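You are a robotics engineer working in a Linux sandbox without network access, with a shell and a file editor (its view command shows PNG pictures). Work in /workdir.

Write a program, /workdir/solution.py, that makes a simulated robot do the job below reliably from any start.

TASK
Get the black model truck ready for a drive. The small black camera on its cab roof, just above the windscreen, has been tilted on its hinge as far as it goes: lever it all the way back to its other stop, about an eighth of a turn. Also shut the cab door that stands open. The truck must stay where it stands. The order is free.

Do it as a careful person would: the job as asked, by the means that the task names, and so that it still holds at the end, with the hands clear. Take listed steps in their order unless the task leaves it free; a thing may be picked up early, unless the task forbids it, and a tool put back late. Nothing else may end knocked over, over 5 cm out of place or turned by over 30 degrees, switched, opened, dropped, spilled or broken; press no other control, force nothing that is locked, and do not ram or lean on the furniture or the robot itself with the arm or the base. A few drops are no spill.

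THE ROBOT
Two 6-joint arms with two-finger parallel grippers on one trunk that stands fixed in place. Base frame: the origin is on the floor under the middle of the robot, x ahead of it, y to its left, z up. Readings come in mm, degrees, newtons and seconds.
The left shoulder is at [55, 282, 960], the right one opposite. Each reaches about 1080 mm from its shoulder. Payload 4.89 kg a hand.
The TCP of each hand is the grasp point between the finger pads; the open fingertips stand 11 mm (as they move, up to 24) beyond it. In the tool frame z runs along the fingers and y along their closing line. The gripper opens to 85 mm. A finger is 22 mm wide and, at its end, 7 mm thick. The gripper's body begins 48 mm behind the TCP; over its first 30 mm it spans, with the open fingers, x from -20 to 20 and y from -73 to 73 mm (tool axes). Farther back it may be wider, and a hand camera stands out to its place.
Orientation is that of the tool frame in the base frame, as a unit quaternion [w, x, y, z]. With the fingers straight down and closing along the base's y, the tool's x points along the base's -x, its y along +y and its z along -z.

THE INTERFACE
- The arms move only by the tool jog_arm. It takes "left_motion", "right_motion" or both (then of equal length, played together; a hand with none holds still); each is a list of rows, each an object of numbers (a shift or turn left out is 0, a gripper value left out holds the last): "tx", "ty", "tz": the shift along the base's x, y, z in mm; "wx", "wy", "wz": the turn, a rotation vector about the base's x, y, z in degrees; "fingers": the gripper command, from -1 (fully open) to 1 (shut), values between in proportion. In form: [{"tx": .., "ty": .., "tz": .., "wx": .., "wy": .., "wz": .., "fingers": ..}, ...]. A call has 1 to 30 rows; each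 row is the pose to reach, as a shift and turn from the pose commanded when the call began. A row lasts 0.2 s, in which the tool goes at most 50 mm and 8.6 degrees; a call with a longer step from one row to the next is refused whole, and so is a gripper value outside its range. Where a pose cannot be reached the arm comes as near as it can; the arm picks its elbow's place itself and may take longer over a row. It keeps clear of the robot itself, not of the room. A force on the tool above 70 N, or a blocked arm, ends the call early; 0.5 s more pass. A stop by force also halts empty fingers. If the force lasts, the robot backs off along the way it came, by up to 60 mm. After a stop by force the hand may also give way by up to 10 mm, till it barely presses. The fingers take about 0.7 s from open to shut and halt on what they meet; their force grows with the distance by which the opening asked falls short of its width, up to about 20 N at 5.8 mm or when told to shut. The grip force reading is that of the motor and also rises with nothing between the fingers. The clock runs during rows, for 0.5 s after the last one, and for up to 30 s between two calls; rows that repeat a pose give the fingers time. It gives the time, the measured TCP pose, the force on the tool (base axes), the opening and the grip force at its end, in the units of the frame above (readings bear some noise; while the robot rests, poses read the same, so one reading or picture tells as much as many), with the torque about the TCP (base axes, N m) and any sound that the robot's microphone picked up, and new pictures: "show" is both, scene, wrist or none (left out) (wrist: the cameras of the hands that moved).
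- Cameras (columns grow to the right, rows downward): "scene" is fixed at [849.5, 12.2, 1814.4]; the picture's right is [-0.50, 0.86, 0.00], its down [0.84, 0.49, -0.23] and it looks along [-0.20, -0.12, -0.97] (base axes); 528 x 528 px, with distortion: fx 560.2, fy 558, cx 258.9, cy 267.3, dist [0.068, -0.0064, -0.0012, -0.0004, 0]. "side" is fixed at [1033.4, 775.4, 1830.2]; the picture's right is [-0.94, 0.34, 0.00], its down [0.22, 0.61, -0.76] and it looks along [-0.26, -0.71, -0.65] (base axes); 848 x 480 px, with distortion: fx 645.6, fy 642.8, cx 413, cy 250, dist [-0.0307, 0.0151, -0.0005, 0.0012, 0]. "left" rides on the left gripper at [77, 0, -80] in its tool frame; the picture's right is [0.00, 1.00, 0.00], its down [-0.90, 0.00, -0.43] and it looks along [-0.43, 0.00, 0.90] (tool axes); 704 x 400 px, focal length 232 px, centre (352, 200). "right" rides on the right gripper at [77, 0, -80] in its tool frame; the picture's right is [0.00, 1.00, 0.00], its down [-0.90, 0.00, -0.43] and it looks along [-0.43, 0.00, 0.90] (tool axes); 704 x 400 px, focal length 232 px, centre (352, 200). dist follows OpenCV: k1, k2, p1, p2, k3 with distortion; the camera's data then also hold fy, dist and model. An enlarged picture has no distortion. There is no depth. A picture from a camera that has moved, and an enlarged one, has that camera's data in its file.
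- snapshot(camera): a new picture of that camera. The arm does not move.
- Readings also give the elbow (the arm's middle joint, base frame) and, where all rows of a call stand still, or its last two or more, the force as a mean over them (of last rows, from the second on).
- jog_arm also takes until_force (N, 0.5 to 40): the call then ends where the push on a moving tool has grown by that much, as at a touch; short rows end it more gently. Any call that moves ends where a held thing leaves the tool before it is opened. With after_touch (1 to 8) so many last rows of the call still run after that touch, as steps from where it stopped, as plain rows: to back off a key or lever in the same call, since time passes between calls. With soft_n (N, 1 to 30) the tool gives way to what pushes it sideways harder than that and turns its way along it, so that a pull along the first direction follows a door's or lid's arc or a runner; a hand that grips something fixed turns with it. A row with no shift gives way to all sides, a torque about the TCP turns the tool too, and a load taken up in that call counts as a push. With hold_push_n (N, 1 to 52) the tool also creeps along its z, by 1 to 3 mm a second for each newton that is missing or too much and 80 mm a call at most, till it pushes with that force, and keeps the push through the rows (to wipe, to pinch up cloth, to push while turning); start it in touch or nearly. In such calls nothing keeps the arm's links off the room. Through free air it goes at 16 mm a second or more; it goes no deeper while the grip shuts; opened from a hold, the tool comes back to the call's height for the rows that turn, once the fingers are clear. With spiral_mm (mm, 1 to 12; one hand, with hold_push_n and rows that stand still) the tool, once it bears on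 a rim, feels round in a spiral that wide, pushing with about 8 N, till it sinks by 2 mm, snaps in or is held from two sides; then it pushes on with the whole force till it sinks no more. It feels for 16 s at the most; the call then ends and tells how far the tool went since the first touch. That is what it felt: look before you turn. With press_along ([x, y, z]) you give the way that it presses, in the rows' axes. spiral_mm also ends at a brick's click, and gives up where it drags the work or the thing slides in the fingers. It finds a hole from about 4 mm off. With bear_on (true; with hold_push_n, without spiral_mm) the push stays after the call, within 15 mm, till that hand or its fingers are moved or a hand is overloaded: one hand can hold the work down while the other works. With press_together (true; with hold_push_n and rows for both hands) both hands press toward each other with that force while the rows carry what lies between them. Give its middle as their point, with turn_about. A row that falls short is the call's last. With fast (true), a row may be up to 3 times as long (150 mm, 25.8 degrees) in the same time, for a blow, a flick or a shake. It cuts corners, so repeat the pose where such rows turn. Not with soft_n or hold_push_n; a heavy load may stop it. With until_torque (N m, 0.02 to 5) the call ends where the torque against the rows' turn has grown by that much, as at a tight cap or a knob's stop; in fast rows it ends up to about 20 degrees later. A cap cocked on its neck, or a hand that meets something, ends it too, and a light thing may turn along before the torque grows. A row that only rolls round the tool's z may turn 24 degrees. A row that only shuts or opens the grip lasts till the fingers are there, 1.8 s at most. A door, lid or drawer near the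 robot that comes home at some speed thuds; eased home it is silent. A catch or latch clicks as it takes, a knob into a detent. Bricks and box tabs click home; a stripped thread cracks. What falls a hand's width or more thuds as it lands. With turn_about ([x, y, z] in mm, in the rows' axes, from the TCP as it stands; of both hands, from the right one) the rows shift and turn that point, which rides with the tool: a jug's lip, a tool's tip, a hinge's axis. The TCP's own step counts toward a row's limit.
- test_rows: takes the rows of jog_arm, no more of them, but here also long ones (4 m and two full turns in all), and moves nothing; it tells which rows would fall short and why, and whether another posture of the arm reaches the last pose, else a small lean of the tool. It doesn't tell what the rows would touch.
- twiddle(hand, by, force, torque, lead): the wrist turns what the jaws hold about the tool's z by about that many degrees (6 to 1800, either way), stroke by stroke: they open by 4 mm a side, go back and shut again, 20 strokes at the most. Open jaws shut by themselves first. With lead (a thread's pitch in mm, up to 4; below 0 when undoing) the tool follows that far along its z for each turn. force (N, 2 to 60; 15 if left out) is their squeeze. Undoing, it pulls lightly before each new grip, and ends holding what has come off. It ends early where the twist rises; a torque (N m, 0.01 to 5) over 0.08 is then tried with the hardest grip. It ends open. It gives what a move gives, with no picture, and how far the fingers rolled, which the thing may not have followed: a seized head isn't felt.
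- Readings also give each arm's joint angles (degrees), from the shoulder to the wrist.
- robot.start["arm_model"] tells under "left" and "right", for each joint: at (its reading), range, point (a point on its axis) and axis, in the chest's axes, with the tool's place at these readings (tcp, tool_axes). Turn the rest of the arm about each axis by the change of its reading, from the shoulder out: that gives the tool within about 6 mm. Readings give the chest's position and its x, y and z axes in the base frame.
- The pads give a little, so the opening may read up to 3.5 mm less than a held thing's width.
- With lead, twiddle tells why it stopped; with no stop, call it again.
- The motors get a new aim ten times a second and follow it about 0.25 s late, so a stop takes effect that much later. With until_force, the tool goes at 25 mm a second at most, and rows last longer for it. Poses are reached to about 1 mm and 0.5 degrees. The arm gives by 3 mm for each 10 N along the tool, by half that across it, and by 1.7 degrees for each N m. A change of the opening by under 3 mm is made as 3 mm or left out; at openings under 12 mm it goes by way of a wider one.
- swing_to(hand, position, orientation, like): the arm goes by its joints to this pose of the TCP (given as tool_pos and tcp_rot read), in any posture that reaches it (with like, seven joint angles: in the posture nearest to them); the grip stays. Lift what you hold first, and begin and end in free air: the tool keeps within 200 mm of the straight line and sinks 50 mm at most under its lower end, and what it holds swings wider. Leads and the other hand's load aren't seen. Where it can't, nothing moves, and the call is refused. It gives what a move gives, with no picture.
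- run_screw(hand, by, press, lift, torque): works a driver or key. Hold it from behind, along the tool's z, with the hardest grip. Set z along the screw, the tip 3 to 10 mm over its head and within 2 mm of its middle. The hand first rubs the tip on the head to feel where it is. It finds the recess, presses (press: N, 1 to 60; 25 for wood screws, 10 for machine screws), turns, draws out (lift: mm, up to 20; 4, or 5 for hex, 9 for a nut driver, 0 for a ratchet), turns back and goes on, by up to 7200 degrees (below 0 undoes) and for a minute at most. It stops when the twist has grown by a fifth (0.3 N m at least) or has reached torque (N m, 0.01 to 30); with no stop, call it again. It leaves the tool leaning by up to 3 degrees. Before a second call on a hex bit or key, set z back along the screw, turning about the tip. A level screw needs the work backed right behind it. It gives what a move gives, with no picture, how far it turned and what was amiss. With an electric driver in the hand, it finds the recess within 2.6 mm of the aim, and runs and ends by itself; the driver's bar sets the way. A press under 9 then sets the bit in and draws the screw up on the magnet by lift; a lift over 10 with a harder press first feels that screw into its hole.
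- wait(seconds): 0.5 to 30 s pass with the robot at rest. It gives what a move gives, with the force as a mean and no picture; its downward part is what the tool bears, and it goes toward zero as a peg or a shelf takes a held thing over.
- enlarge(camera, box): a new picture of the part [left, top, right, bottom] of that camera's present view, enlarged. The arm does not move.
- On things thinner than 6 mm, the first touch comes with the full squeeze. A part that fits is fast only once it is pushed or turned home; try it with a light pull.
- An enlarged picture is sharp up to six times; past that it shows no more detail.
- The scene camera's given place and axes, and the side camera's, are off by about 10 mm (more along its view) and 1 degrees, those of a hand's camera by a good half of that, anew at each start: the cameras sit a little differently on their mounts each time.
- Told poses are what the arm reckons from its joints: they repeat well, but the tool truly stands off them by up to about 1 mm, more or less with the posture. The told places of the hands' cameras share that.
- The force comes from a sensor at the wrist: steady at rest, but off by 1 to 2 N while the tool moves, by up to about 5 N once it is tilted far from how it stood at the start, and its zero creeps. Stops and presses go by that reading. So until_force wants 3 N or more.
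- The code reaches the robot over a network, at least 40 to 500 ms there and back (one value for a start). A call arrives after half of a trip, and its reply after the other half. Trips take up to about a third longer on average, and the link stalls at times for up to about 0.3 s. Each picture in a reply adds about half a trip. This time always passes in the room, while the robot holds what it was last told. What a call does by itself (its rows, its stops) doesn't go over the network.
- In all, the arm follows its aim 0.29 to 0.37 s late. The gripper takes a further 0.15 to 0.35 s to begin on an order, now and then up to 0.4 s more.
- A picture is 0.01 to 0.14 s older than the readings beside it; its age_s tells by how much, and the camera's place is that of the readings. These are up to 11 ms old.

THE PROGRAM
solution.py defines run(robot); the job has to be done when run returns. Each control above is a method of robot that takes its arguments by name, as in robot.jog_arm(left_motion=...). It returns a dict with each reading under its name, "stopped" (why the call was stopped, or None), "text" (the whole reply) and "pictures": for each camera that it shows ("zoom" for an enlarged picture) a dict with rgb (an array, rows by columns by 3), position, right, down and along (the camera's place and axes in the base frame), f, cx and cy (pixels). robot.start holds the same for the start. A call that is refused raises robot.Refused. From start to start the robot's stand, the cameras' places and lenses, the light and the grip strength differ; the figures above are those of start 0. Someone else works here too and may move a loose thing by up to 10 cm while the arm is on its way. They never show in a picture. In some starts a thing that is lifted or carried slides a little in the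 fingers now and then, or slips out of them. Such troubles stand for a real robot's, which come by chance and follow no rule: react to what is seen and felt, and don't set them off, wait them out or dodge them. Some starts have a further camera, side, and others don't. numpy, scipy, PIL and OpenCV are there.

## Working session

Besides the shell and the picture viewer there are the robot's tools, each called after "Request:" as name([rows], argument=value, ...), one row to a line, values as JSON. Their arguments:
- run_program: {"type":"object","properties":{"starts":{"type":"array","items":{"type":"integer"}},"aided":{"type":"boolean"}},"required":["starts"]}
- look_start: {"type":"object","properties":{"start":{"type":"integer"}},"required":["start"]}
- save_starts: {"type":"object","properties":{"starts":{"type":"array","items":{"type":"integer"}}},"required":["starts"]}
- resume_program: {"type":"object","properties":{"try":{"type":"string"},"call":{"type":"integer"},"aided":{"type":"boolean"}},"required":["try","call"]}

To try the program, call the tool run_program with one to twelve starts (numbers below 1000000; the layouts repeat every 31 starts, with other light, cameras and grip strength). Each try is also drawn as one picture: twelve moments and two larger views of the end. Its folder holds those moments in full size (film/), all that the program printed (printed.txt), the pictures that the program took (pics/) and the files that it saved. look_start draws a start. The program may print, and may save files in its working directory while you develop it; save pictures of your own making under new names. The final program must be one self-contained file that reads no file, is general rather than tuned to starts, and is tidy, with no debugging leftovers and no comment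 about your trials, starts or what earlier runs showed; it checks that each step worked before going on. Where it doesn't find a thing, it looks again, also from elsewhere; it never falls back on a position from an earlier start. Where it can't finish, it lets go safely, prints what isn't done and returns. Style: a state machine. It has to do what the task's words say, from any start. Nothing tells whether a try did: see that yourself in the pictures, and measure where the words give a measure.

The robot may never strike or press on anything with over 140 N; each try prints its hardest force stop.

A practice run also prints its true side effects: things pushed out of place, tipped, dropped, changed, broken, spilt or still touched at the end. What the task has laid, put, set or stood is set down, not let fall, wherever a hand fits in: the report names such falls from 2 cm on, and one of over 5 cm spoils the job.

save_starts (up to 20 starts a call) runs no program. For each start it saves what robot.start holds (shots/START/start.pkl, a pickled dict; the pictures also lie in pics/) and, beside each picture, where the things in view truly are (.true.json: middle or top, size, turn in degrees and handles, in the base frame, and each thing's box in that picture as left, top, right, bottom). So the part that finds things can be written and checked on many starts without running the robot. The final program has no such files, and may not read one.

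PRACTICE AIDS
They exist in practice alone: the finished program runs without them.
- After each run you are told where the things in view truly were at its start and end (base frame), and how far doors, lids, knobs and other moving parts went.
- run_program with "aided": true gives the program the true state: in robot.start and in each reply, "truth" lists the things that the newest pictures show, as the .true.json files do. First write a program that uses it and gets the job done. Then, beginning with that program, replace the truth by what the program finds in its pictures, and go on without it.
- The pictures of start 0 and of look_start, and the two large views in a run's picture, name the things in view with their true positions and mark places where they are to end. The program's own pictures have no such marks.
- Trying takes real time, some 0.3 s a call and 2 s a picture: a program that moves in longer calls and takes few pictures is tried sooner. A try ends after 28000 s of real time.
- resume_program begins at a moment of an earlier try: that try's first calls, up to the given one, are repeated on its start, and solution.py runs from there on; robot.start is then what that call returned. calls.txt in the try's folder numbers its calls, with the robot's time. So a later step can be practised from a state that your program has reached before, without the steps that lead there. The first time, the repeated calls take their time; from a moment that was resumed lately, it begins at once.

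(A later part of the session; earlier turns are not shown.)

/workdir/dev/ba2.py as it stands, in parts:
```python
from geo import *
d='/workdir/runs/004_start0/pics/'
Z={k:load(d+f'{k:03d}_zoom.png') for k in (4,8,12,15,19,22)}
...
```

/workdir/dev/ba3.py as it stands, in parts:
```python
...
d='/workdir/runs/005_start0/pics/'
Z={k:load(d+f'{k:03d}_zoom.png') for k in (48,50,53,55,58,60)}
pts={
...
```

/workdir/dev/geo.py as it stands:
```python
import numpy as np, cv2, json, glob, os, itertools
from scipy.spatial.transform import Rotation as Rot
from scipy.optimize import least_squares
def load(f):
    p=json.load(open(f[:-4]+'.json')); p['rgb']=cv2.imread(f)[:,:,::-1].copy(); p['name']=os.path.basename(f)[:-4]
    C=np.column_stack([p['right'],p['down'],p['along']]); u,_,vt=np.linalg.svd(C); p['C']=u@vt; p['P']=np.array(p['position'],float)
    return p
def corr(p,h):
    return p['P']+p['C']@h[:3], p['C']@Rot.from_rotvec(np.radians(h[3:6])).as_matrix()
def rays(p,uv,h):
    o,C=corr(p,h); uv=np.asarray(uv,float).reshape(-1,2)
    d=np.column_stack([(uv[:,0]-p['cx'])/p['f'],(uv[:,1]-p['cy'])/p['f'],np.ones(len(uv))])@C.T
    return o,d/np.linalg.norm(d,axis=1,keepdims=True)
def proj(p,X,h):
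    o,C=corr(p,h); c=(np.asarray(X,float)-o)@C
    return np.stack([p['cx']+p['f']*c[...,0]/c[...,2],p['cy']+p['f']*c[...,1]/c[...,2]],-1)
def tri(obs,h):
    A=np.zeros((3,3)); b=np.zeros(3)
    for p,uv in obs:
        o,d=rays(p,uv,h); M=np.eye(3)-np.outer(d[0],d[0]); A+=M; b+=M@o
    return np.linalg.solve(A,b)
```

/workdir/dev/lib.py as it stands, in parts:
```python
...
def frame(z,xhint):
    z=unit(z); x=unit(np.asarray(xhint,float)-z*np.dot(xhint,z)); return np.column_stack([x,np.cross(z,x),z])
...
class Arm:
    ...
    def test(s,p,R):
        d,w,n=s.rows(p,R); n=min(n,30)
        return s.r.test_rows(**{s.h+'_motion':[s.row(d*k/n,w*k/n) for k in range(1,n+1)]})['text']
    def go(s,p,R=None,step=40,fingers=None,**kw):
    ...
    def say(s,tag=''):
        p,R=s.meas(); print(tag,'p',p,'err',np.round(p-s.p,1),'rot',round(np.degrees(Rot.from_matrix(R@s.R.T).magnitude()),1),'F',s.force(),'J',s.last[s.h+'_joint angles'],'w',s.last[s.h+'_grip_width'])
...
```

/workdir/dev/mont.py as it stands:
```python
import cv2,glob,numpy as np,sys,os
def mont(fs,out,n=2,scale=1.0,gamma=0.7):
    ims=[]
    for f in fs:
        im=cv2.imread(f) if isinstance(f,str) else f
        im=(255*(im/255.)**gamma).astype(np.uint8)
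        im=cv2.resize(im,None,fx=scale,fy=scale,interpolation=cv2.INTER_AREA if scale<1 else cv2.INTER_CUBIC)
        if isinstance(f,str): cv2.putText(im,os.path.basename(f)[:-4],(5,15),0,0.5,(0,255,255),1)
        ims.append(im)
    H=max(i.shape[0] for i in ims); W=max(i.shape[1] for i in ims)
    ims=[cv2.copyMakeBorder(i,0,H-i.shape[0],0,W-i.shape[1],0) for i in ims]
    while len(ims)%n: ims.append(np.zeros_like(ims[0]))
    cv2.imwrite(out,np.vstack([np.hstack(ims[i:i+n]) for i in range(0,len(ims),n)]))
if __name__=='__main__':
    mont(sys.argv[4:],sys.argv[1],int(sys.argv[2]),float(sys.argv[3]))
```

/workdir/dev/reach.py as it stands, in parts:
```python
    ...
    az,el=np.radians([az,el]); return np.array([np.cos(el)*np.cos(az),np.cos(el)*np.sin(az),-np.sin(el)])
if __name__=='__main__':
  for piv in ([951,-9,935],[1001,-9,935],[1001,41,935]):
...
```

Request:
run_program(starts=[0,2], aided=true)

```text
start 0: the program ran to its end; ended at 71 s after 61 calls; force stops 0; side effects: none; picture: runs/007_start0/film.png
truly, at the start (base frame, mm): truck camera middle [951.0, -8.0, 938.0], turned to 48.0 degrees (shut 0.0, open 48.0); cab door middle [859.0, 4.0, 862.0], turned to 50.0 degrees (shut 0.0, open 65.0); front wheel middle [882.0, 72.0, 796.0], turned to 0.0 degrees (shut 0.0, open 360.0)
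truly, at the end (base frame, mm): truck camera middle [951.0, -6.0, 936.0], turned to -0.0 degrees (shut 0.0, open 48.0); cab door middle [891.0, -7.0, 862.0], turned to 0.0 degrees (shut 0.0, open 65.0); video aerial middle [967.0, -51.0, 961.0], turned to 0.0 degrees (shut -50.0, open 50.0); cooling fan middle [950.0, -53.0, 946.0], turned to 0.0 degrees (shut 0.0, open 360.0); video lead middle [949.0, -89.0, 935.0], turned to 0.2 degrees (shut -50.0, open 50.0); video loom middle [937.0, -100.0, 898.0], turned to -0.0 degrees (shut -25.0, open 25.0); model truck middle [942.0, -61.0, 867.0], turned -90.0 degrees; jumper wires middle [1003.0, -116.0, 894.0], turned to -0.2 degrees (shut -50.0, open 50.0); motor lead middle [897.0, -114.0, 863.0], turned to -0.0 degrees (shut 0.0, open 60.0); cab door middle [1011.0, -7.0, 862.0], turned to 0.0 degrees (shut 0.0, open 65.0); battery socket middle [921.0, -143.0, 869.0], turned to 0.0 degrees (shut -25.0, open 0.0); receiver wires middle [1011.0, -153.0, 878.0], turned to -0.2 degrees (shut -30.0, open 30.0); looped wires middle [1030.0, -174.0, 894.0], turned to -0.5 degrees (shut -50.0, open 50.0); radio aerial middle [873.0, -177.0, 857.0], turned to 1.5 degrees (shut -45.0, open 3.0); front wheel middle [881.0, 73.0, 796.0], turned to 0.7 degrees (shut 0.0, open 360.0); rear wheel middle [881.0, -132.0, 796.0], turned to 0.7 degrees (shut 0.0, open 360.0)
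truly, parts that move: truck camera turns from 0 (shut) to 48 (open) degrees: 48 at the start, 0 to 48 on the way, -0 at the end; cab door turns from 0 (shut) to 65 (open) degrees: 50 at the start, 50 to 50 on the way, 50 at the end; front wheel turns from 0 (shut) to 360 (open) degrees: 0 at the start, 0 to 0.7 on the way, 0.7 at the end; cab door turns from 0 (shut) to 65 (open) degrees: 50 at the start, 0 to 50 on the way, 0 at the end; video aerial turns from -50 (shut) to 50 (open) degrees: 0 at the start, 0 to 0 on the way, 0 at the end; cooling fan turns from 0 (shut) to 360 (open) degrees: 0 at the start, 0 to 0 on the way, 0 at the end; video lead turns from -50 (shut) to 50 (open) degrees: 0 at the start, 0 to 0.2 on the way, 0.2 at the end; video loom turns from -25 (shut) to 25 (open) degrees: -0 at the start, -0 to -0 on the way, -0 at the end
J [21.3, 36.6, 0.0, 65.6, 151.3, 98.8, 7.5] w 85.3
door0 p [ 804.9  -22.1 1034.9] err [-0.7  0.2  0.2] rot 0.3 F [-0.3 -0.1  1.5] J [24.7, 38.5, 0.0, 75.1, 157.9, 100.5, 10.7] w 0.0
v0a p [ 936.4   41.4 1054.9] err [-1.  -0.1 -0.2] rot 0.3 F [-0.7 -1.1  1.7] J [16.7, 49.6, 0.0, 60.6, 167.7, 95.6, 3.7] w 0.0
v0b p [ 936.   -84.6 1062.4] err [-0.6  0.2  0.1] rot 0.3 F [-0.1 -0.6  2.6] J [25.4, 60.2, 0.0, 39.0, 156.0, 103.1, 8.5] w 0.0
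v0c p [ 916.3  -28.  1021.3] err [-0.8 -0.2 -0. ] rot 0.2 F [ 0.5 -0.5  2.5] J [22.4, 54.7, 0.0, 59.0, 175.2, 100.8, 5.9] w 0.0
door0b p [ 815.4   -7.6 1057.2] err [-0.4  0.1  0.1] rot 0.4 F [0.1 0.2 1.2] J [23.3, 37.4, 0.0, 73.6, 155.7, 99.4, 9.4] w 0.0
door p [804.2  28.3 852.6] err [-0.7 -0.1  0.1] rot 0.2 F [ 0.4 -0.3  2.4] J [14.7, 53.9, 0.0, 91.5, 204.5, 76.6, -7.8] w 0.0
None
 p [852.1 -22.  852.5] err [-0.8  0.1  0. ] rot 0.3 F [-0.1 -0.6  2.3] J [25.3, 61.7, 0.0, 72.3, 192.3, 107.4, 10.8] w 0.0
6.5 [-1.2  0.1 -0.1] []
5.0 [-1.2 -0.4 -0.1] []
3.5 [-1.1 -0.1 -0.2] []
2.0 [-0.5 -0.3 -0.5] ['heard: click']
{'heard': 'click'}
door1 p [ 805.6  -22.7 1034.6] err [ 0.  -0.4 -0.1] rot 0.4 F [-0.2 -0.9  1.4] J [24.7, 38.6, 0.0, 74.8, 157.6, 100.4, 10.9] w 0.0
hover p [936.  -25.1 975.3] err [-0.4 -0.   0.6] rot 0.1 F [-0.6 -0.3  2.2] J [26.7, 65.9, 0.0, 43.9, 167.3, 122.5, -24.0] w 0.0
48 [-1.  -0.4  0.5] (48.0, [951.0, -9.0, 935.0]) [ 0.  -0.1 -0.2]
36 [-0.2 -0.6  0.4] (39.0, [951.0, -9.0, 935.0]) [ 0.1 -0.2 -0. ]
24 [ 0.3 -0.8 -0.6] (28.1, [951.0, -9.0, 935.0]) [-0.3 -0.5  0.7]
12 [ 0.6 -0.1 -0.4] (15.1, [951.0, -9.0, 935.0]) [-0.2 -0.3  0.2]
6 [ 0.7 -0.7  0.4] (8.7, [951.0, -9.0, 935.0]) [-0.3 -0.7 -0.3]
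3 [ 0.9 -0.3 -0.1] (6.4, [951.0, -9.0, 935.0]) [-0.4 -0.4 -0.1]
0 [0.8 0.3 0.2] (4.8, [951.0, -9.0, 935.0]) [ 0.1  0.1 -0.1]
dn 0 [0.1 0.7 0.5] (0.0, [951.0, -9.0, 935.0]) [ 0.1 -0.  -0.3]
dn 1 [0.8 0.3 0.1] (0.0, [951.0, -9.0, 935.0]) [ 0.1 -0.3  0.4]
dn 2 [1.1 0.2 2.2] (-0.0, [951.0, -9.0, 935.0]) [ 0.  -0.3  1. ]
dn 3 [ 2.  -0.7  4. ] (-0.0, [951.0, -9.0, 935.0]) [-0.2  0.1  1.7]
dn 4 [ 1.4 -0.5  4.2] (-0.0, [951.0, -9.0, 935.0]) [-0.2 -0.   2.5]
v1a p [ 936.9   42.  1054.6] err [-0.5  0.5 -0.5] rot 0.3 F [ 0.4 -0.4  2.1] J [16.7, 49.7, 0.0, 60.6, 167.8, 95.6, 3.6] w 0.0
v1b p [ 936.1  -84.8 1061.8] err [-0.5 -0.  -0.5] rot 0.3 F [ 0.2 -0.8  2.2] J [25.4, 60.2, 0.0, 39.1, 156.1, 103.0, 8.5] w 0.0
v1c p [ 916.1  -28.1 1021.8] err [-1.  -0.3  0.5] rot 0.3 F [ 0.5 -0.3  2.2] J [22.4, 54.7, 0.0, 59.0, 175.1, 100.8, 6.0] w 0.0

start 2: the program ran to its end; ended at 58 s after 63 calls; force stops 0; side effects: none; picture: runs/007_start2/film.png
truly, at the start (base frame, mm): truck camera middle [1001.0, -8.0, 938.0], turned to 48.0 degrees (shut 0.0, open 48.0); cab door middle [909.0, 4.0, 862.0], turned to 50.0 degrees (shut 0.0, open 65.0)
truly, at the end (base frame, mm): truck camera middle [1001.0, -8.0, 936.0], turned to -0.0 degrees (shut 0.0, open 48.0); cab door middle [941.0, -10.0, 862.0], turned to 0.0 degrees (shut 0.0, open 65.0); video aerial middle [1017.0, -54.0, 961.0], turned to 0.0 degrees (shut -50.0, open 50.0); cooling fan middle [1000.0, -55.0, 946.0], turned to 0.0 degrees (shut 0.0, open 360.0); video lead middle [999.0, -92.0, 935.0], turned to 0.2 degrees (shut -50.0, open 50.0); video loom middle [987.0, -103.0, 898.0], turned to -0.0 degrees (shut -25.0, open 25.0); model truck middle [992.0, -63.0, 867.0], turned -90.0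 degrees; cab door middle [1061.0, -10.0, 862.0], turned to 0.0 degrees (shut 0.0, open 65.0); jumper wires middle [1053.0, -119.0, 894.0], turned to -0.2 degrees (shut -50.0, open 50.0); motor lead middle [947.0, -117.0, 863.0], turned to -0.0 degrees (shut 0.0, open 60.0); battery socket middle [971.0, -145.0, 869.0], turned to 0.0 degrees (shut -25.0, open 0.0); receiver wires middle [1061.0, -155.0, 878.0], turned to -0.2 degrees (shut -30.0, open 30.0); front wheel middle [931.0, 70.0, 796.0], turned to -3.4 degrees (shut 0.0, open 360.0); looped wires middle [1079.0, -176.0, 894.0], turned to -0.4 degrees (shut -50.0, open 50.0); radio aerial middle [923.0, -179.0, 857.0], turned to 1.4 degrees (shut -45.0, open 3.0); front wheel middle [1070.0, 70.0, 796.0], turned to -3.4 degrees (shut 0.0, open 360.0)
truly, parts that move: truck camera turns from 0 (shut) to 48 (open) degrees: 48 at the start, -0 to 48 on the way, -0 at the end; cab door turns from 0 (shut) to 65 (open) degrees: 50 at the start, 50 to 50 on the way, 50 at the end; cab door turns from 0 (shut) to 65 (open) degrees: 50 at the start, 0 to 50 on the way, 0 at the end; video aerial turns from -50 (shut) to 50 (open) degrees: 0 at the start, 0 to 0 on the way, 0 at the end; cooling fan turns from 0 (shut) to 360 (open) degrees: 0 at the start, 0 to 0 on the way, 0 at the end; video lead turns from -50 (shut) to 50 (open) degrees: 0 at the start, 0 to 0.2 on the way, 0.2 at the end; video loom turns from -25 (shut) to 25 (open) degrees: -0 at the start, -0 to -0 on the way, -0 at the end; motor lead turns from 0 (shut) to 60 (open) degrees: -0 at the start, -0 to -0 on the way, -0 at the end
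a p [ 987.4   79.3 1054.6] err [ 0.   0.1 -0.5] rot 0.4 F [-0.1 -0.9 -0.6] J [23.7, 72.2, 0.0, 16.2, 145.3, 101.6, 7.5] w 0.0
v0b p [ 987.   -46.5 1062. ] err [ 0.4  0.5 -0.3] rot 0.1 F [-0.4 -1.  -0.9] J [15.3, 56.3, 0.0, 47.0, 161.2, 94.5, 2.9] w 0.0
v0c p [ 966.7    9.5 1021.5] err [-0.4  0.3  0.2] rot 0.0 F [-0.6 -0.7 -1.2] J [19.8, 60.2, 0.0, 48.4, 170.2, 98.6, 4.6] w 0.0
door0b p [ 865.6    1.4 1057.2] err [-0.2 -0.3  0.1] rot 0.2 F [ 0.  -0.7 -0.9] J [21.3, 42.9, 0.0, 64.0, 151.5, 98.0, 7.9] w 0.0
door p [855.2  28.  855.6] err [ 0.3 -0.4  3.1] rot 0.9 F [-0.5 -1.3 -1.2] J [32.5, 68.9, 0.0, 51.6, 159.9, 139.5, 42.9] w 0.0
None
 p [903.6 -22.6 855.3] err [ 0.7 -0.5  2.8] rot 0.9 F [-0.9 -1.  -1.3] J [22.8, 65.1, 0.0, 63.8, 185.8, 113.1, 14.0] w 0.0
6.5 [-0.4  0.3 -0.2] []
5.0 [0.1 0.2 0.2] []
3.5 [-0.2  0.3  0.2] ['heard: click']
{'heard': 'click'}
door1 p [ 856.2   15.7 1037.3] err [ 0.6 -0.6  2.6] rot 0.8 F [ 0.3 -0.9 -0.9] J [22.3, 43.6, 0.0, 65.5, 153.2, 98.0, 8.3] w 0.0
hover p [986.8 -30.2 974.4] err [ 0.4 -0.7  3.2] rot 0.9 F [-1.3 -0.8 -0.9] J [12.1, 66.6, 0.0, 52.1, 193.5, 77.3, 35.2] w 0.0
48 [0.3 0.3 0.5] (48.0, [1001.0, -9.0, 935.0]) [ 0.5 -0.7  2.7]
36 [ 0.8  0.  -0.1] (48.0, [1001.0, -9.0, 935.0]) [ 0.4 -1.   2.3]
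24 [ 0.5 -0.3  0.4] (45.5, [1001.0, -9.0, 935.0]) [ 0.5 -0.6  2.5]
12 [1. 0. 1.] (37.4, [1001.0, -9.0, 935.0]) [ 0.7 -0.1  2.4]
6 [ 2.8 -0.1  1.1] (29.5, [1001.0, -9.0, 935.0]) [ 0.8 -0.7  2. ]
3 [ 1.  -0.3 -0.1] (27.7, [1001.0, -10.0, 935.0]) [ 0.2 -0.6  2.6]
0 [ 0.9 -0.4  0.5] (23.8, [1001.0, -10.0, 935.0]) [ 0.3 -0.6  2.5]
dn 0 [0.9 0.1 1.3] (22.0, [1001.0, -10.0, 935.0]) [ 0.6 -0.5  2.7]
dn 1 [1.2 0.4 1.2] (16.4, [1001.0, -10.0, 935.0]) [ 0.5 -0.5  2.7]
dn 2 [1.3 0.3 1. ] (11.1, [1001.0, -11.0, 935.0]) [ 0.4 -0.6  2.3]
dn 3 [1.3 0.5 0.8] (6.1, [1001.0, -11.0, 935.0]) [ 0.5 -0.4  2.3]
dn 4 [1.2 0.6 0.8] (5.8, [1001.0, -11.0, 935.0]) [ 0.5 -0.5  2.9]
dn 5 [1.4 0.3 0.8] (1.0, [1001.0, -11.0, 935.0]) [ 0.6 -0.5  2.6]
dn 6 [1.3 0.2 1.6] (-0.0, [1001.0, -11.0, 935.0]) [ 0.6 -0.6  3. ]
dn 7 [ 1.8 -0.3  2.9] (-0.0, [1001.0, -11.0, 935.0]) [ 0.4 -0.1  3.4]
v1a p [ 987.6   78.7 1057.2] err [ 0.2 -0.5  2.1] rot 1.0 F [-0.4 -0.7 -1.3] J [23.4, 71.7, 0.0, 16.8, 145.5, 100.8, 6.6] w 0.0
v1b p [ 987.1  -47.1 1064.8] err [ 0.5 -0.1  2.5] rot 0.8 F [-0.3 -1.  -0.7] J [15.1, 56.1, 0.0, 46.9, 160.8, 93.7, 2.1] w 0.0
v1c p [ 967.7    9.2 1024.2] err [ 0.6 -0.   2.9] rot 0.9 F [-0.7 -0.8 -0.6] J [19.4, 59.9, 0.0, 48.3, 169.6, 97.5, 4.1] w 0.0
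```

```bash
cd /workdir; head -5 runs/007_start2/printed.txt; sed -n 10,26p runs/007_start2/calls.txt; ls runs/007_start2; cat > dev/show.py <<'E'
import pickle,sys,cv2
from mont import mont
def show(run,names,out,n=2,scale=1):
    D=pickle.load(open(f'/workdir/runs/{run}/data.pkl','rb')); ims=[]
    for k in names:
        im=D[k]['rgb'][:,:,::-1].copy(); cv2.putText(im,k,(5,15),0,0.5,(0,255,255),1); ims.append(im)
    mont(ims,out,n,scale,0.8)
E
cd dev; python -c "
from show import *
show('007_start2',['far','open','shut','door0','v0a','v0b','v0c','hover','push24','push0','after','v1c'],'/workdir/m1.png',3,0.85)"
```

```text
far p [ 897.1  -26.8 1136.6] err [-0.8  0.7  0.3] rot 0.3 F [-0.1 -0.9 -0.9] J [18.5, 41.8, 0.0, 56.9, 148.3, 96.5, 5.6] w 85.1
door0 p [ 856.1   16.3 1034.7] err [0.5 0.  0. ] rot 0.3 F [-0.2 -0.9 -0.9] J [22.6, 43.8, 0.0, 65.7, 154.0, 99.0, 8.8] w 0.0
v0a p [ 987.4   79.3 1054.6] err [ 0.   0.1 -0.5] rot 0.4 F [-0.1 -0.9 -0.6] J [23.7, 72.2, 0.0, 16.2, 145.3, 101.6, 7.5] w 0.0
v0b p [ 987.   -46.5 1062. ] err [ 0.4  0.5 -0.3] rot 0.1 F [-0.4 -1.  -0.9] J [15.3, 56.3, 0.0, 47.0, 161.2, 94.5, 2.9] w 0.0
v0c p [ 966.7    9.5 1021.5] err [-0.4  0.3  0.2] rot 0.0 F [-0.6 -0.7 -1.2] J [19.8, 60.2, 0.0, 48.4, 170.2, 98.6, 4.6] w 0.0
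10 9.5 s jog_arm
11 9.5 s enlarge
12 11.1 s jog_arm
13 11.2 s enlarge
14 12.5 s jog_arm
15 12.6 s enlarge
16 14.2 s jog_arm
17 14.3 s enlarge
18 16.5 s jog_arm
19 17.8 s jog_arm
20 19.2 s jog_arm
21 22.1 s jog_arm
22 23.1 s jog_arm
23 24.1 s jog_arm
24 25.0 s jog_arm
25 26.4 s jog_arm
26 27.9 s jog_arm
calls.txt
data.pkl
film
film.png
pics
printed.txt
solution.py
```

View /workdir/m1.png

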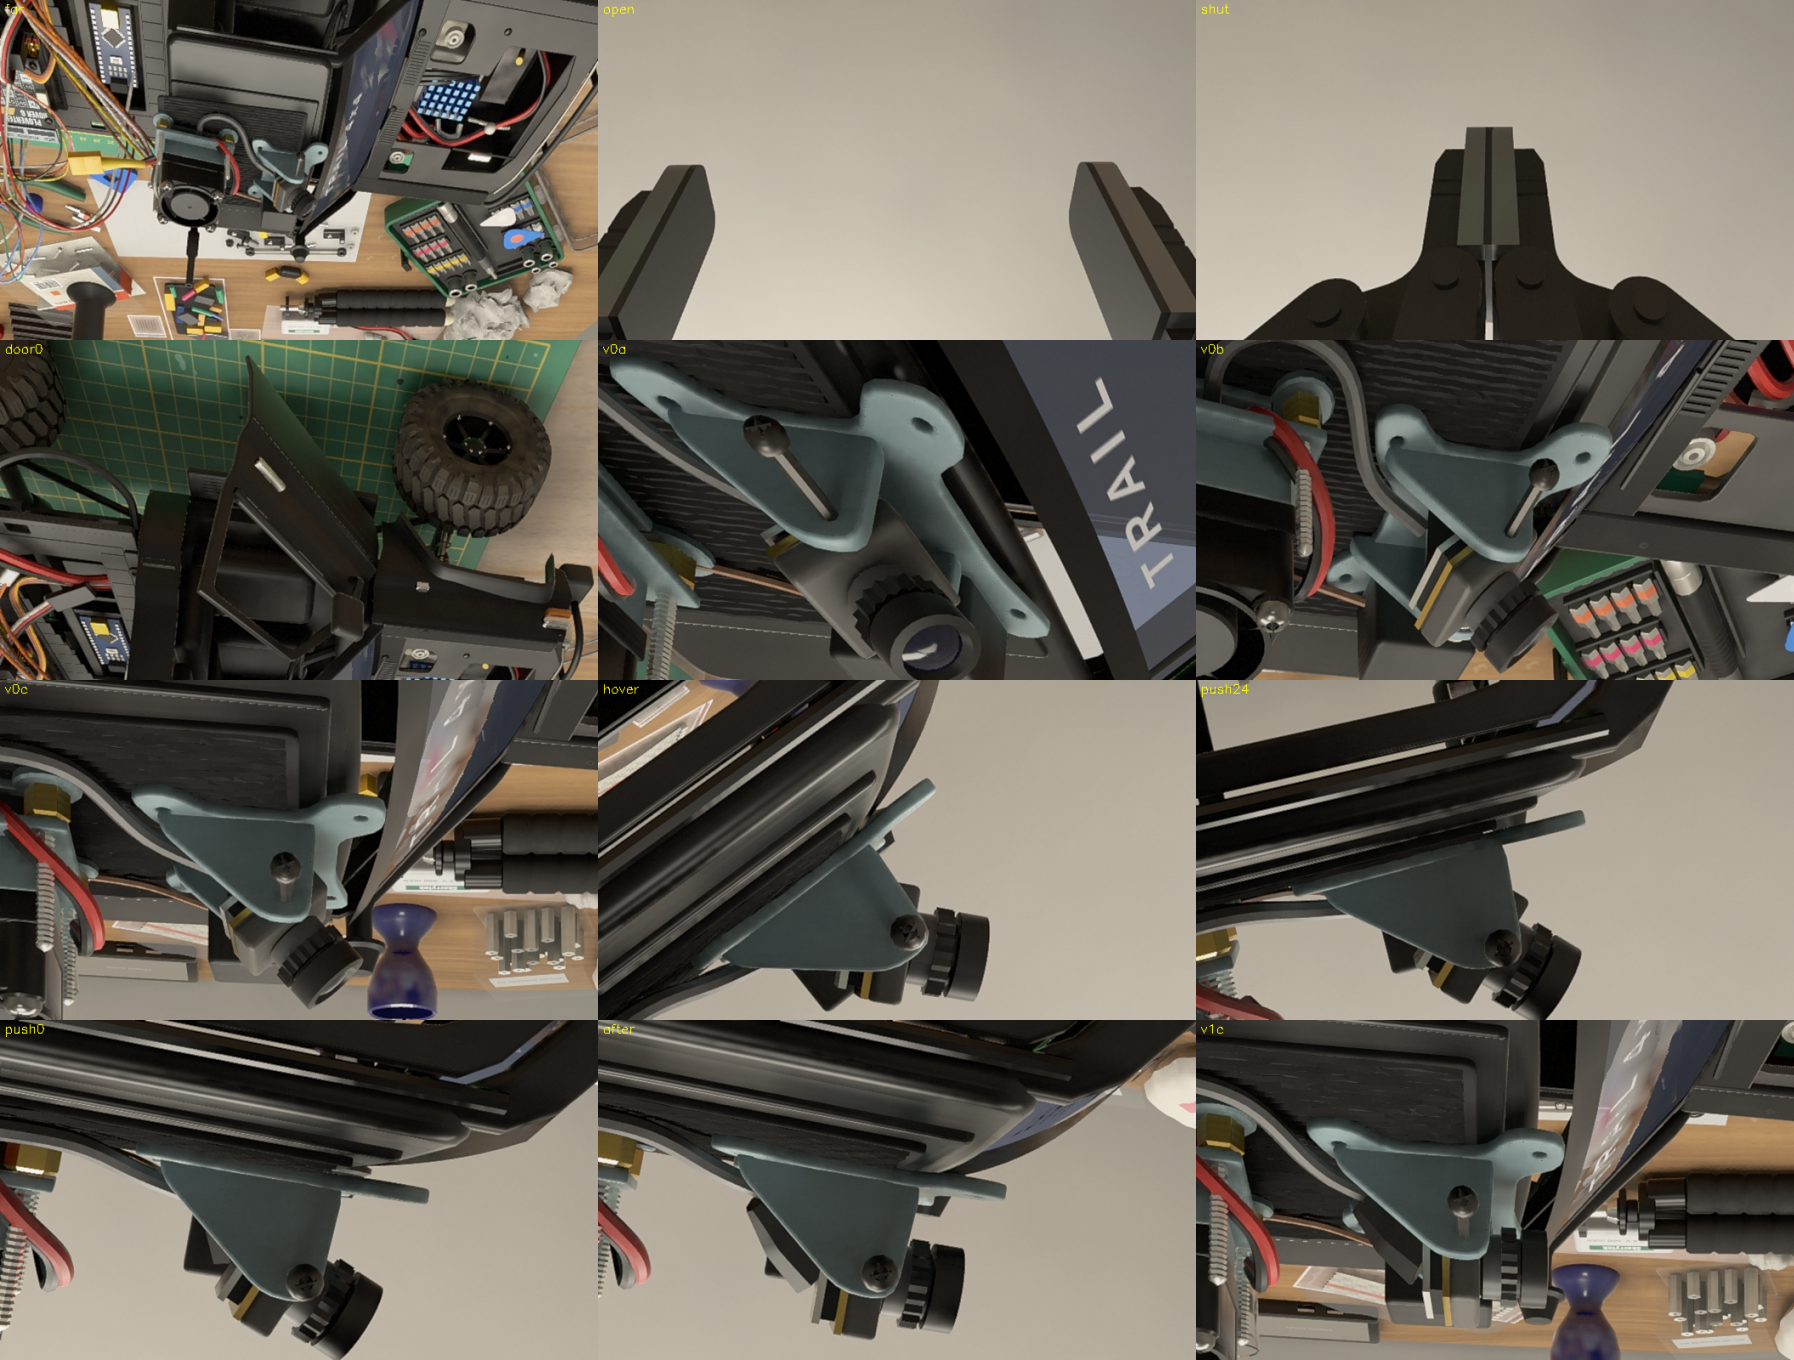

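```bash
cd /workdir/dev; cat > rect.py <<'E'
from geo import *
h=np.load('h0.npy'); O=np.array([950.9,-11.1,934.3])
d='/workdir/runs/004_start0/pics/'
def rect(p,o,a,b,ra,rb,k=14,O=O,h=h):
    A,B=np.meshgrid(np.arange(ra[0],ra[1],1/k),np.arange(rb[1],rb[0],-1/k))
    X=O+np.array(o)+A[...,None]*np.array(a)+B[...,None]*np.array(b)
    uv=proj(p,X,h).astype(np.float32); im=cv2.remap(p['rgb'][:,:,::-1],uv[...,0],uv[...,1],cv2.INTER_CUBIC)
    im=(255*(im/255.)**0.7).astype(np.uint8)
    for x in range(ra[0]//5*5+5,ra[1],5):
        cv2.putText(im,str(x),(int((x-ra[0])*k)-8,12),0,0.4,(0,255,255),1)
        for y in range(rb[0]//5*5+5,rb[1],5): cv2.circle(im,(int((x-ra[0])*k),int((rb[1]-y)*k)),2,(0,0,255),-1)
    for y in range(rb[0]//5*5+5,rb[1],5): cv2.putText(im,str(y),(2,int((rb[1]-y)*k)+4),0,0.4,(0,255,255),1)
    return im
if __name__=='__main__':
    Z={k:load(d+f'{k:03d}_zoom.png') for k in (4,8,12,15,19,22)}
    ims=[rect(Z[k],(0,0,-10.35),(1,0,0),(0,1,0),(-19,26),(-23,17)) for k in (4,12,15,19,22)]
    ims.append(rect(Z[8],(-9.8,0,0),(0,1,0),(0,0,1),(-25,20),(-20,20)))
    cv2.imwrite('/workdir/m1.png',np.vstack([np.hstack(ims[:3]),np.hstack(ims[3:])]))
E
python rect.py
```

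```text
(no output)
```

View /workdir/m1.png

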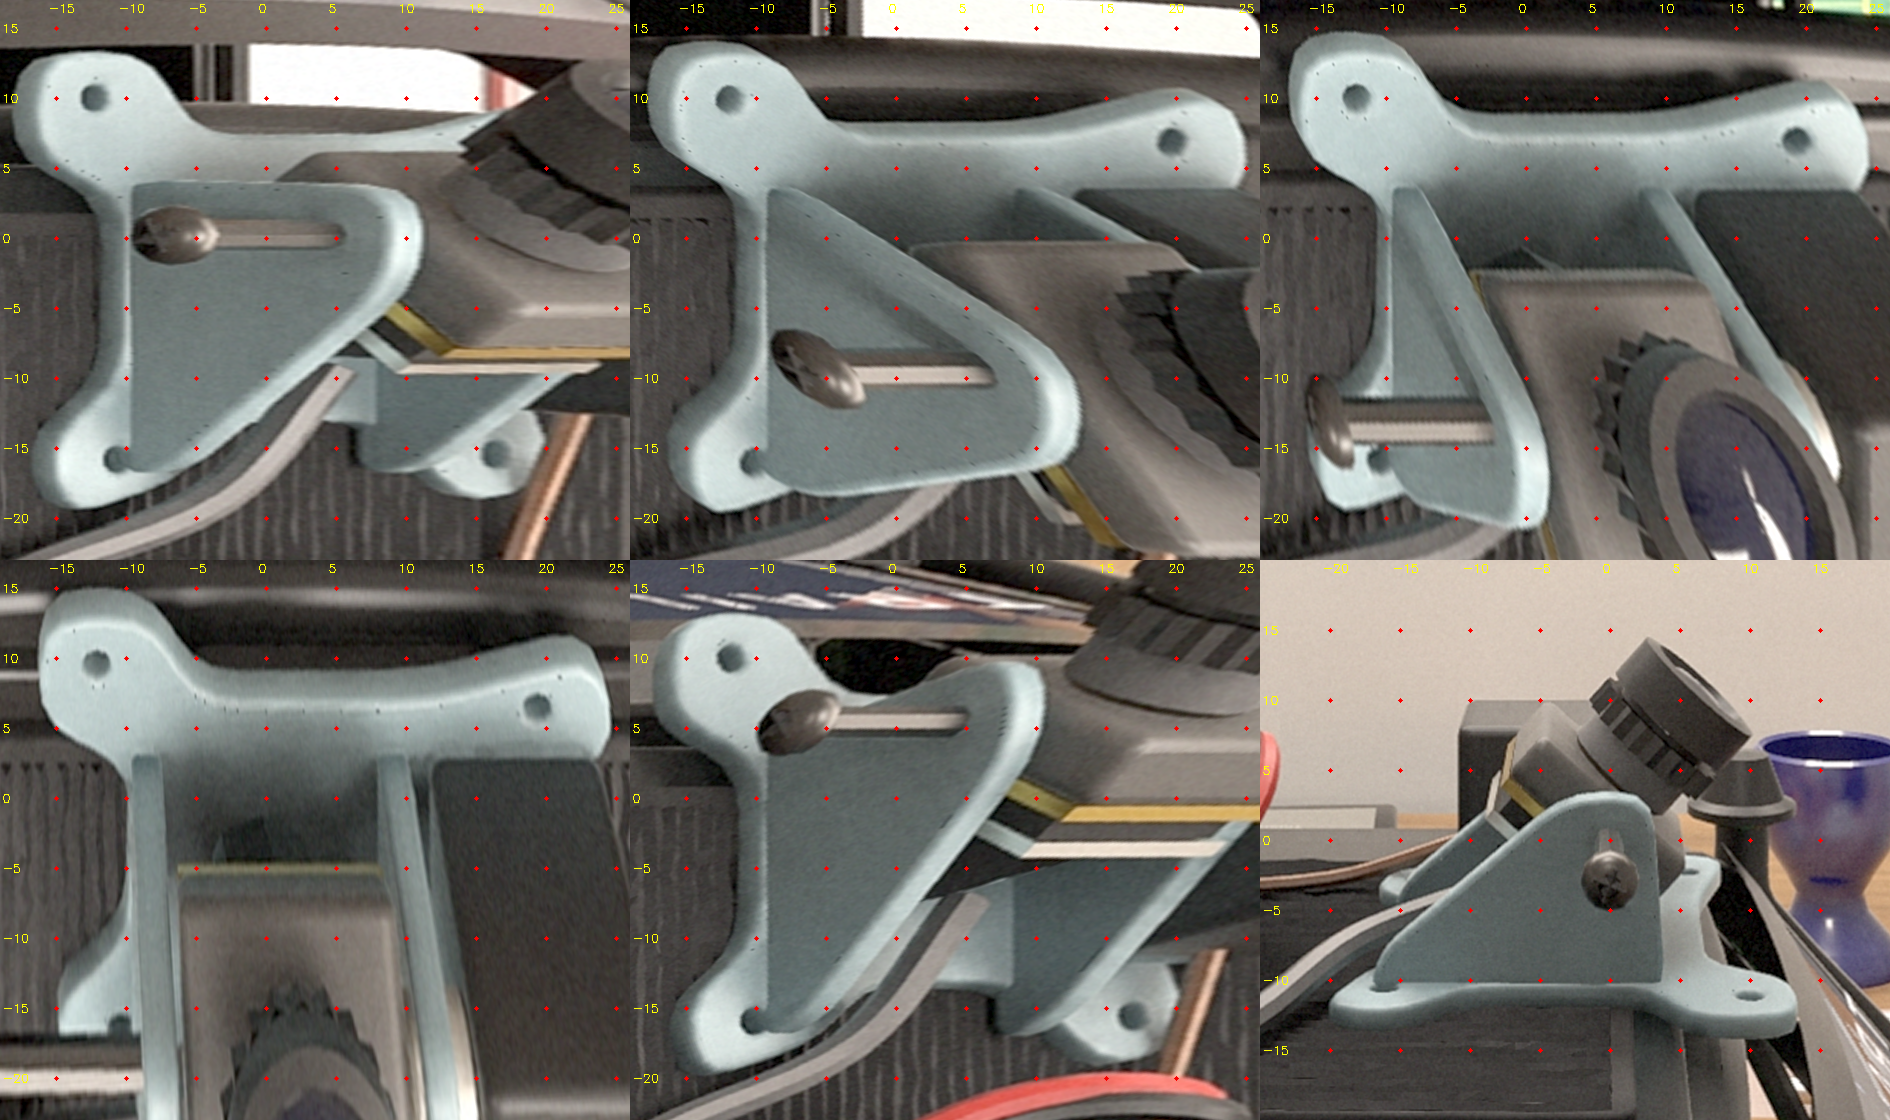

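```bash
cd /workdir; cp solution.py dev/collect1.py; cat dev/lib.py > solution.py; cat >> solution.py <<'E'
def Rz(a): return Rot.from_euler('z',a,degrees=True).as_matrix()
def dirn(az,el):
    az,el=np.radians([az,el]); return np.array([np.cos(el)*np.cos(az),np.cos(el)*np.sin(az),-np.sin(el)])
def run(robot):
    s=robot.wait(seconds=0.5); robot.start.update(s)
    a=Arm(robot,'right'); hinge=np.array([938,32,850.])
    R0=frame(dirn(0,30),[0,0,-1]); e=np.array([-11,0,24.])
    def pose(th,off=0):
        R=Rz(-0.6*max(th,0))@R0; c=hinge+Rz(-th)@np.array([-1-off,-57,0])
        return c-R@e,R
    p,R=pose(50,25)
    print(a.test(p+[-20,15,100],R))
    r=a.go(p+[-20,15,100],R); a.say(); print(r['text']); print(list(r))
    print(a.test(p,R))
    r=a.go(p,R); a.say('door'); print(r['text'][:300])
    print(robot.test_rows(right_motion=[dict(tx=10)]))
    r=a.go(p+[-30,0,0],R); a.say()
    r=a.go(p+[0,0,150],R); a.say()
    r=a.go(p+[250,0,200],R); a.say(); print(r['text'][:400], r['stopped'])
    r=a.go(p+[0,0,200],R); a.say()
E
```

```text
(no output)
```

Request:
resume_program(try="runs/007_start2", call=17, aided=true)

```text
start 2: the program ran to its end; ended at 25 s after 10 calls; force stops 0; side effects: none; picture: runs/008_start2/film.png
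truly, at the start (base frame, mm): truck camera middle [1001.0, -8.0, 938.0], turned to 48.0 degrees (shut 0.0, open 48.0); cab door middle [909.0, 4.0, 862.0], turned to 50.0 degrees (shut 0.0, open 65.0)
truly, at the end (base frame, mm): truck camera middle [1001.0, -8.0, 938.0], turned to 48.0 degrees (shut 0.0, open 48.0); cab door middle [909.0, 4.0, 862.0], turned to 50.0 degrees (shut 0.0, open 65.0); cooling fan middle [1000.0, -53.0, 946.0], turned to 0.0 degrees (shut 0.0, open 360.0); video aerial middle [1017.0, -52.0, 961.0], turned to 0.0 degrees (shut -50.0, open 50.0); video lead middle [999.0, -89.0, 935.0], turned to 0.0 degrees (shut -50.0, open 50.0); video loom middle [987.0, -101.0, 898.0], turned to -0.0 degrees (shut -25.0, open 25.0); motor lead middle [947.0, -115.0, 863.0], turned to -0.0 degrees (shut 0.0, open 60.0); model truck middle [992.0, -61.0, 867.0], turned -90.0 degrees; front wheel middle [932.0, 72.0, 796.0], turned to 0.0 degrees (shut 0.0, open 360.0); battery socket middle [971.0, -143.0, 869.0], turned to 0.0 degrees (shut -25.0, open 0.0); radio aerial middle [922.0, -177.0, 859.0], turned to 0.6 degrees (shut -45.0, open 3.0); cab door middle [1061.0, -8.0, 862.0], turned to 0.0 degrees (shut 0.0, open 65.0); jumper wires middle [1053.0, -117.0, 895.0], turned to -0.0 degrees (shut -50.0, open 50.0); rear wheel middle [931.0, -132.0, 796.0], turned to 0.0 degrees (shut 0.0, open 360.0); receiver wires middle [1061.0, -153.0, 878.0], turned to -0.0 degrees (shut -30.0, open 30.0); front wheel middle [1071.0, 72.0, 796.0], turned to 0.0 degrees (shut 0.0, open 360.0)
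truly, parts that move: truck camera turns from 0 (shut) to 48 (open) degrees: 48 at the start, 48 to 48 on the way, 48 at the end; cab door turns from 0 (shut) to 65 (open) degrees: 50 at the start, 50 to 50 on the way, 50 at the end; cab door turns from 0 (shut) to 65 (open) degrees: 50 at the start, 50 to 50 on the way, 50 at the end; video aerial turns from -50 (shut) to 50 (open) degrees: 0 at the start, 0 to 0 on the way, 0 at the end; cooling fan turns from 0 (shut) to 360 (open) degrees: 0 at the start, 0 to 0 on the way, 0 at the end; video lead turns from -50 (shut) to 50 (open) degrees: 0 at the start, 0 to 0 on the way, 0 at the end; video loom turns from -25 (shut) to 25 (open) degrees: -0 at the start, -0 to -0 on the way, -0 at the end; motor lead turns from 0 (shut) to 60 (open) degrees: -0 at the start, -0 to -0 on the way, -0 at the end
g fan', 'centre': [1000.0, -53.0, 946.0], 'moves': 'turns', 'axis': [0.0, 0.0, 1.0], 'pivot': [1000.0, -53.0, 946.0], 'now': 0.0, 'shut_open': [0.0, 360.0]}, {'name': 'video lead', 'centre': [999.0, -89.0, 935.0], 'moves': 'turns', 'axis': [1.0, 0.0, 0.0], 'pivot': [997.0, -67.0, 931.0], 'now': 0.0, 'shut_open': [-50.0, 50.0]}, {'name': 'battery socket', 'centre': [971.0, -143.0, 869.0], 'moves': 'turns', 'axis': [0.0, -1.0, 0.0], 'pivot': [1003.0, -143.0, 862.0], 'now': 0.0, 'shut_open': [-25.0, 0.0]}, {'name': 'cab door', 'centre': [1061.0, -8.0, 862.0], 'handles': [[1063.0, -32.0, 867.0]], 'moves': 'turns', 'axis': [0.0, 0.0, 1.0], 'pivot': [1065.0, 32.0, 850.0], 'now': 0.0, 'shut_open': [0.0, 65.0]}, {'name': 'video aerial', 'centre': [1017.0, -52.0, 961.0], 'moves': 'turns', 'axis': [0.0, -1.0, 0.0], 'pivot': [1017.0, -51.0, 946.0], 'now': 0.0, 'shut_open': [-50.0, 50.0]}, {'name': 'radio aerial', 'centre': [922.0,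 -177.0, 859.0], 'moves': 'turns', 'axis': [0.0, -1.0, 0.0], 'pivot': [1028.0, -190.0, 864.0], 'now': 0.6, 'shut_open': [-45.0, 3.0]}, {'name': 'front wheel', 'centre': [1071.0, 72.0, 796.0], 'moves': 'turns', 'axis': [-1.0, 0.0, 0.0], 'pivot': [1071.0, 72.0, 796.0], 'now': 0.0, 'shut_open': [0.0, 360.0]}, {'name': 'jumper wires', 'centre': [1053.0, -117.0, 895.0], 'moves': 'turns', 'axis': [-0.43, -0.83, 0.35], 'pivot': [1048.0, -87.0, 856.0], 'now': -0.0, 'shut_open': [-50.0, 50.0]}, {'name': 'cutting mat', 'centre': [1038.0, -113.0, 761.0], 'size': [450.0, 300.0, 2.0], 'yaw': -90.0, 'tilt': 0, 'foot_top_z': [760.0, 762.0]}], 'pictures': {}}
 p [825.5  28.3 855.3] err [ 0.6 -0.1  2.8] rot 1.1 F [ 0.1 -1.2 -1.8] J [33.7, 65.7, 0.0, 58.6, 162.7, 140.3, 44.1] w 0.0
 p [ 855.6   28.2 1004.9] err [ 0.7 -0.2  2.4] rot 0.9 F [-0.1 -1.4 -1.6] J [32.6, 58.4, 0.0, 49.3, 146.8, 139.6, 42.9] w 0.0
 p [ 946.9   27.2 1023.2] err [-158.    -1.2  -29.3] rot 1.0 F [-0.7 -1.4 -1.5] J [29.3, 80.4, 0.0, 2.6, 125.0, 137.3, 39.2] w 0.0
t: 23.3
left_tool_pos: [575.0, 208.1, 1089.2]
left_tcp_rot: [0.0, 0.0, 1.0, 0.0]
left_contact_force: [0.4, 0.2, 0.1]
left_moment: [-0.04, 0.05, 0.0]
left_grip_width: 85.1
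left_grip_force: 0.1
left_joint angles: [8.4, 7.0, 0.0, 90.5, 97.5, 90.0, 8.4]
left_elbow: [110.0, 406.0, 1382.0]
right_tool_pos: [946.9, 27.2, 1023.2]
right_tcp_rot: [0.482, 0.217, 0.839, -0.125]
right_contact_force: [-0.7, -1.4 None
 p [ 838.2   27.4 1023.5] err [-16.7  -1.  -29. ] rot 1.0 F [ 0.2 -1.3 -1.1] J [33.2, 54.9, 0.0, 53.2, 147.0, 139.8, 43.5] w 0.0
```

```bash
cd /workdir; cut -c1-260 runs/008_start2/printed.txt | grep -v '^left_\|chest' | head -50
```

```text
every row is in reach
 p [835.5  43.1 955.3] err [ 0.6 -0.3  2.8] rot 0.8 F [-0.2 -1.5 -1.2] J [34.2, 60.2, 0.0, 53.1, 151.1, 140.7, 44.9] w 0.0
t: 17.8
right_tool_pos: [835.5, 43.1, 955.3]
right_tcp_rot: [0.483, 0.218, 0.839, -0.127]
right_contact_force: [-0.2, -1.5, -1.2]
right_moment: [0.04, -0.13, 0.17]
right_grip_width: 0.0
right_grip_force: 26.0
right_joint angles: [34.2, 60.2, 0.0, 53.1, 151.1, 140.7, 44.9]
right_elbow: [361.0, -207.1, 1171.0]
right joints allow a turn about the tool's z of: [130.0, -220.0]
['stopped', 'text', 't', 'left_tool_pos', 'left_tcp_rot', 'left_contact_force', 'left_moment', 'left_grip_width', 'left_grip_force', 'left_joint angles', 'left_elbow', 'right_tool_pos', 'right_tcp_rot', 'right_contact_force', 'right_moment', 'right_grip_width'
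every row is in reach
door p [855.4  27.8 854.9] err [ 0.5 -0.6  2.4] rot 1.0 F [-0.4 -1.3 -1.1] J [32.6, 69.1, 0.0, 51.4, 159.7, 139.7, 42.8] w 0.0
t: 19.2
right_tool_po
{'stopped': None, 'text': 'every row is in reach', 'every row is in reach': '', 'truth': [{'name': 'truck camera', 'centre': [1001.0, -8.0, 938.0], 'handles': [[1001.0, -4.0, 942.0]], 'moves': 'turns', 'axis': [1.0, 0.0, 0.0], 'pivot': [1001.0, -9.0, 935.0], '
 p [825.5  28.3 855.3] err [ 0.6 -0.1  2.8] rot 1.1 F [ 0.1 -1.2 -1.8] J [33.7, 65.7, 0.0, 58.6, 162.7, 140.3, 44.1] w 0.0
 p [ 855.6   28.2 1004.9] err [ 0.7 -0.2  2.4] rot 0.9 F [-0.1 -1.4 -1.6] J [32.6, 58.4, 0.0, 49.3, 146.8, 139.6, 42.9] w 0.0
 p [ 946.9   27.2 1023.2] err [-158.    -1.2  -29.3] rot 1.0 F [-0.7 -1.4 -1.5] J [29.3, 80.4, 0.0, 2.6, 125.0, 137.3, 39.2] w 0.0
t: 23.3
right_tool_pos: [946.9, 27.2, 1023.2]
right_tcp_rot: [0.482, 0.217, 0.839, -0.125]
right_contact_force: [-0.7, -1.4 None
 p [ 838.2   27.4 1023.5] err [-16.7  -1.  -29. ] rot 1.0 F [ 0.2 -1.3 -1.1] J [33.2, 54.9, 0.0, 53.2, 147.0, 139.8, 43.5] w 0.0
```

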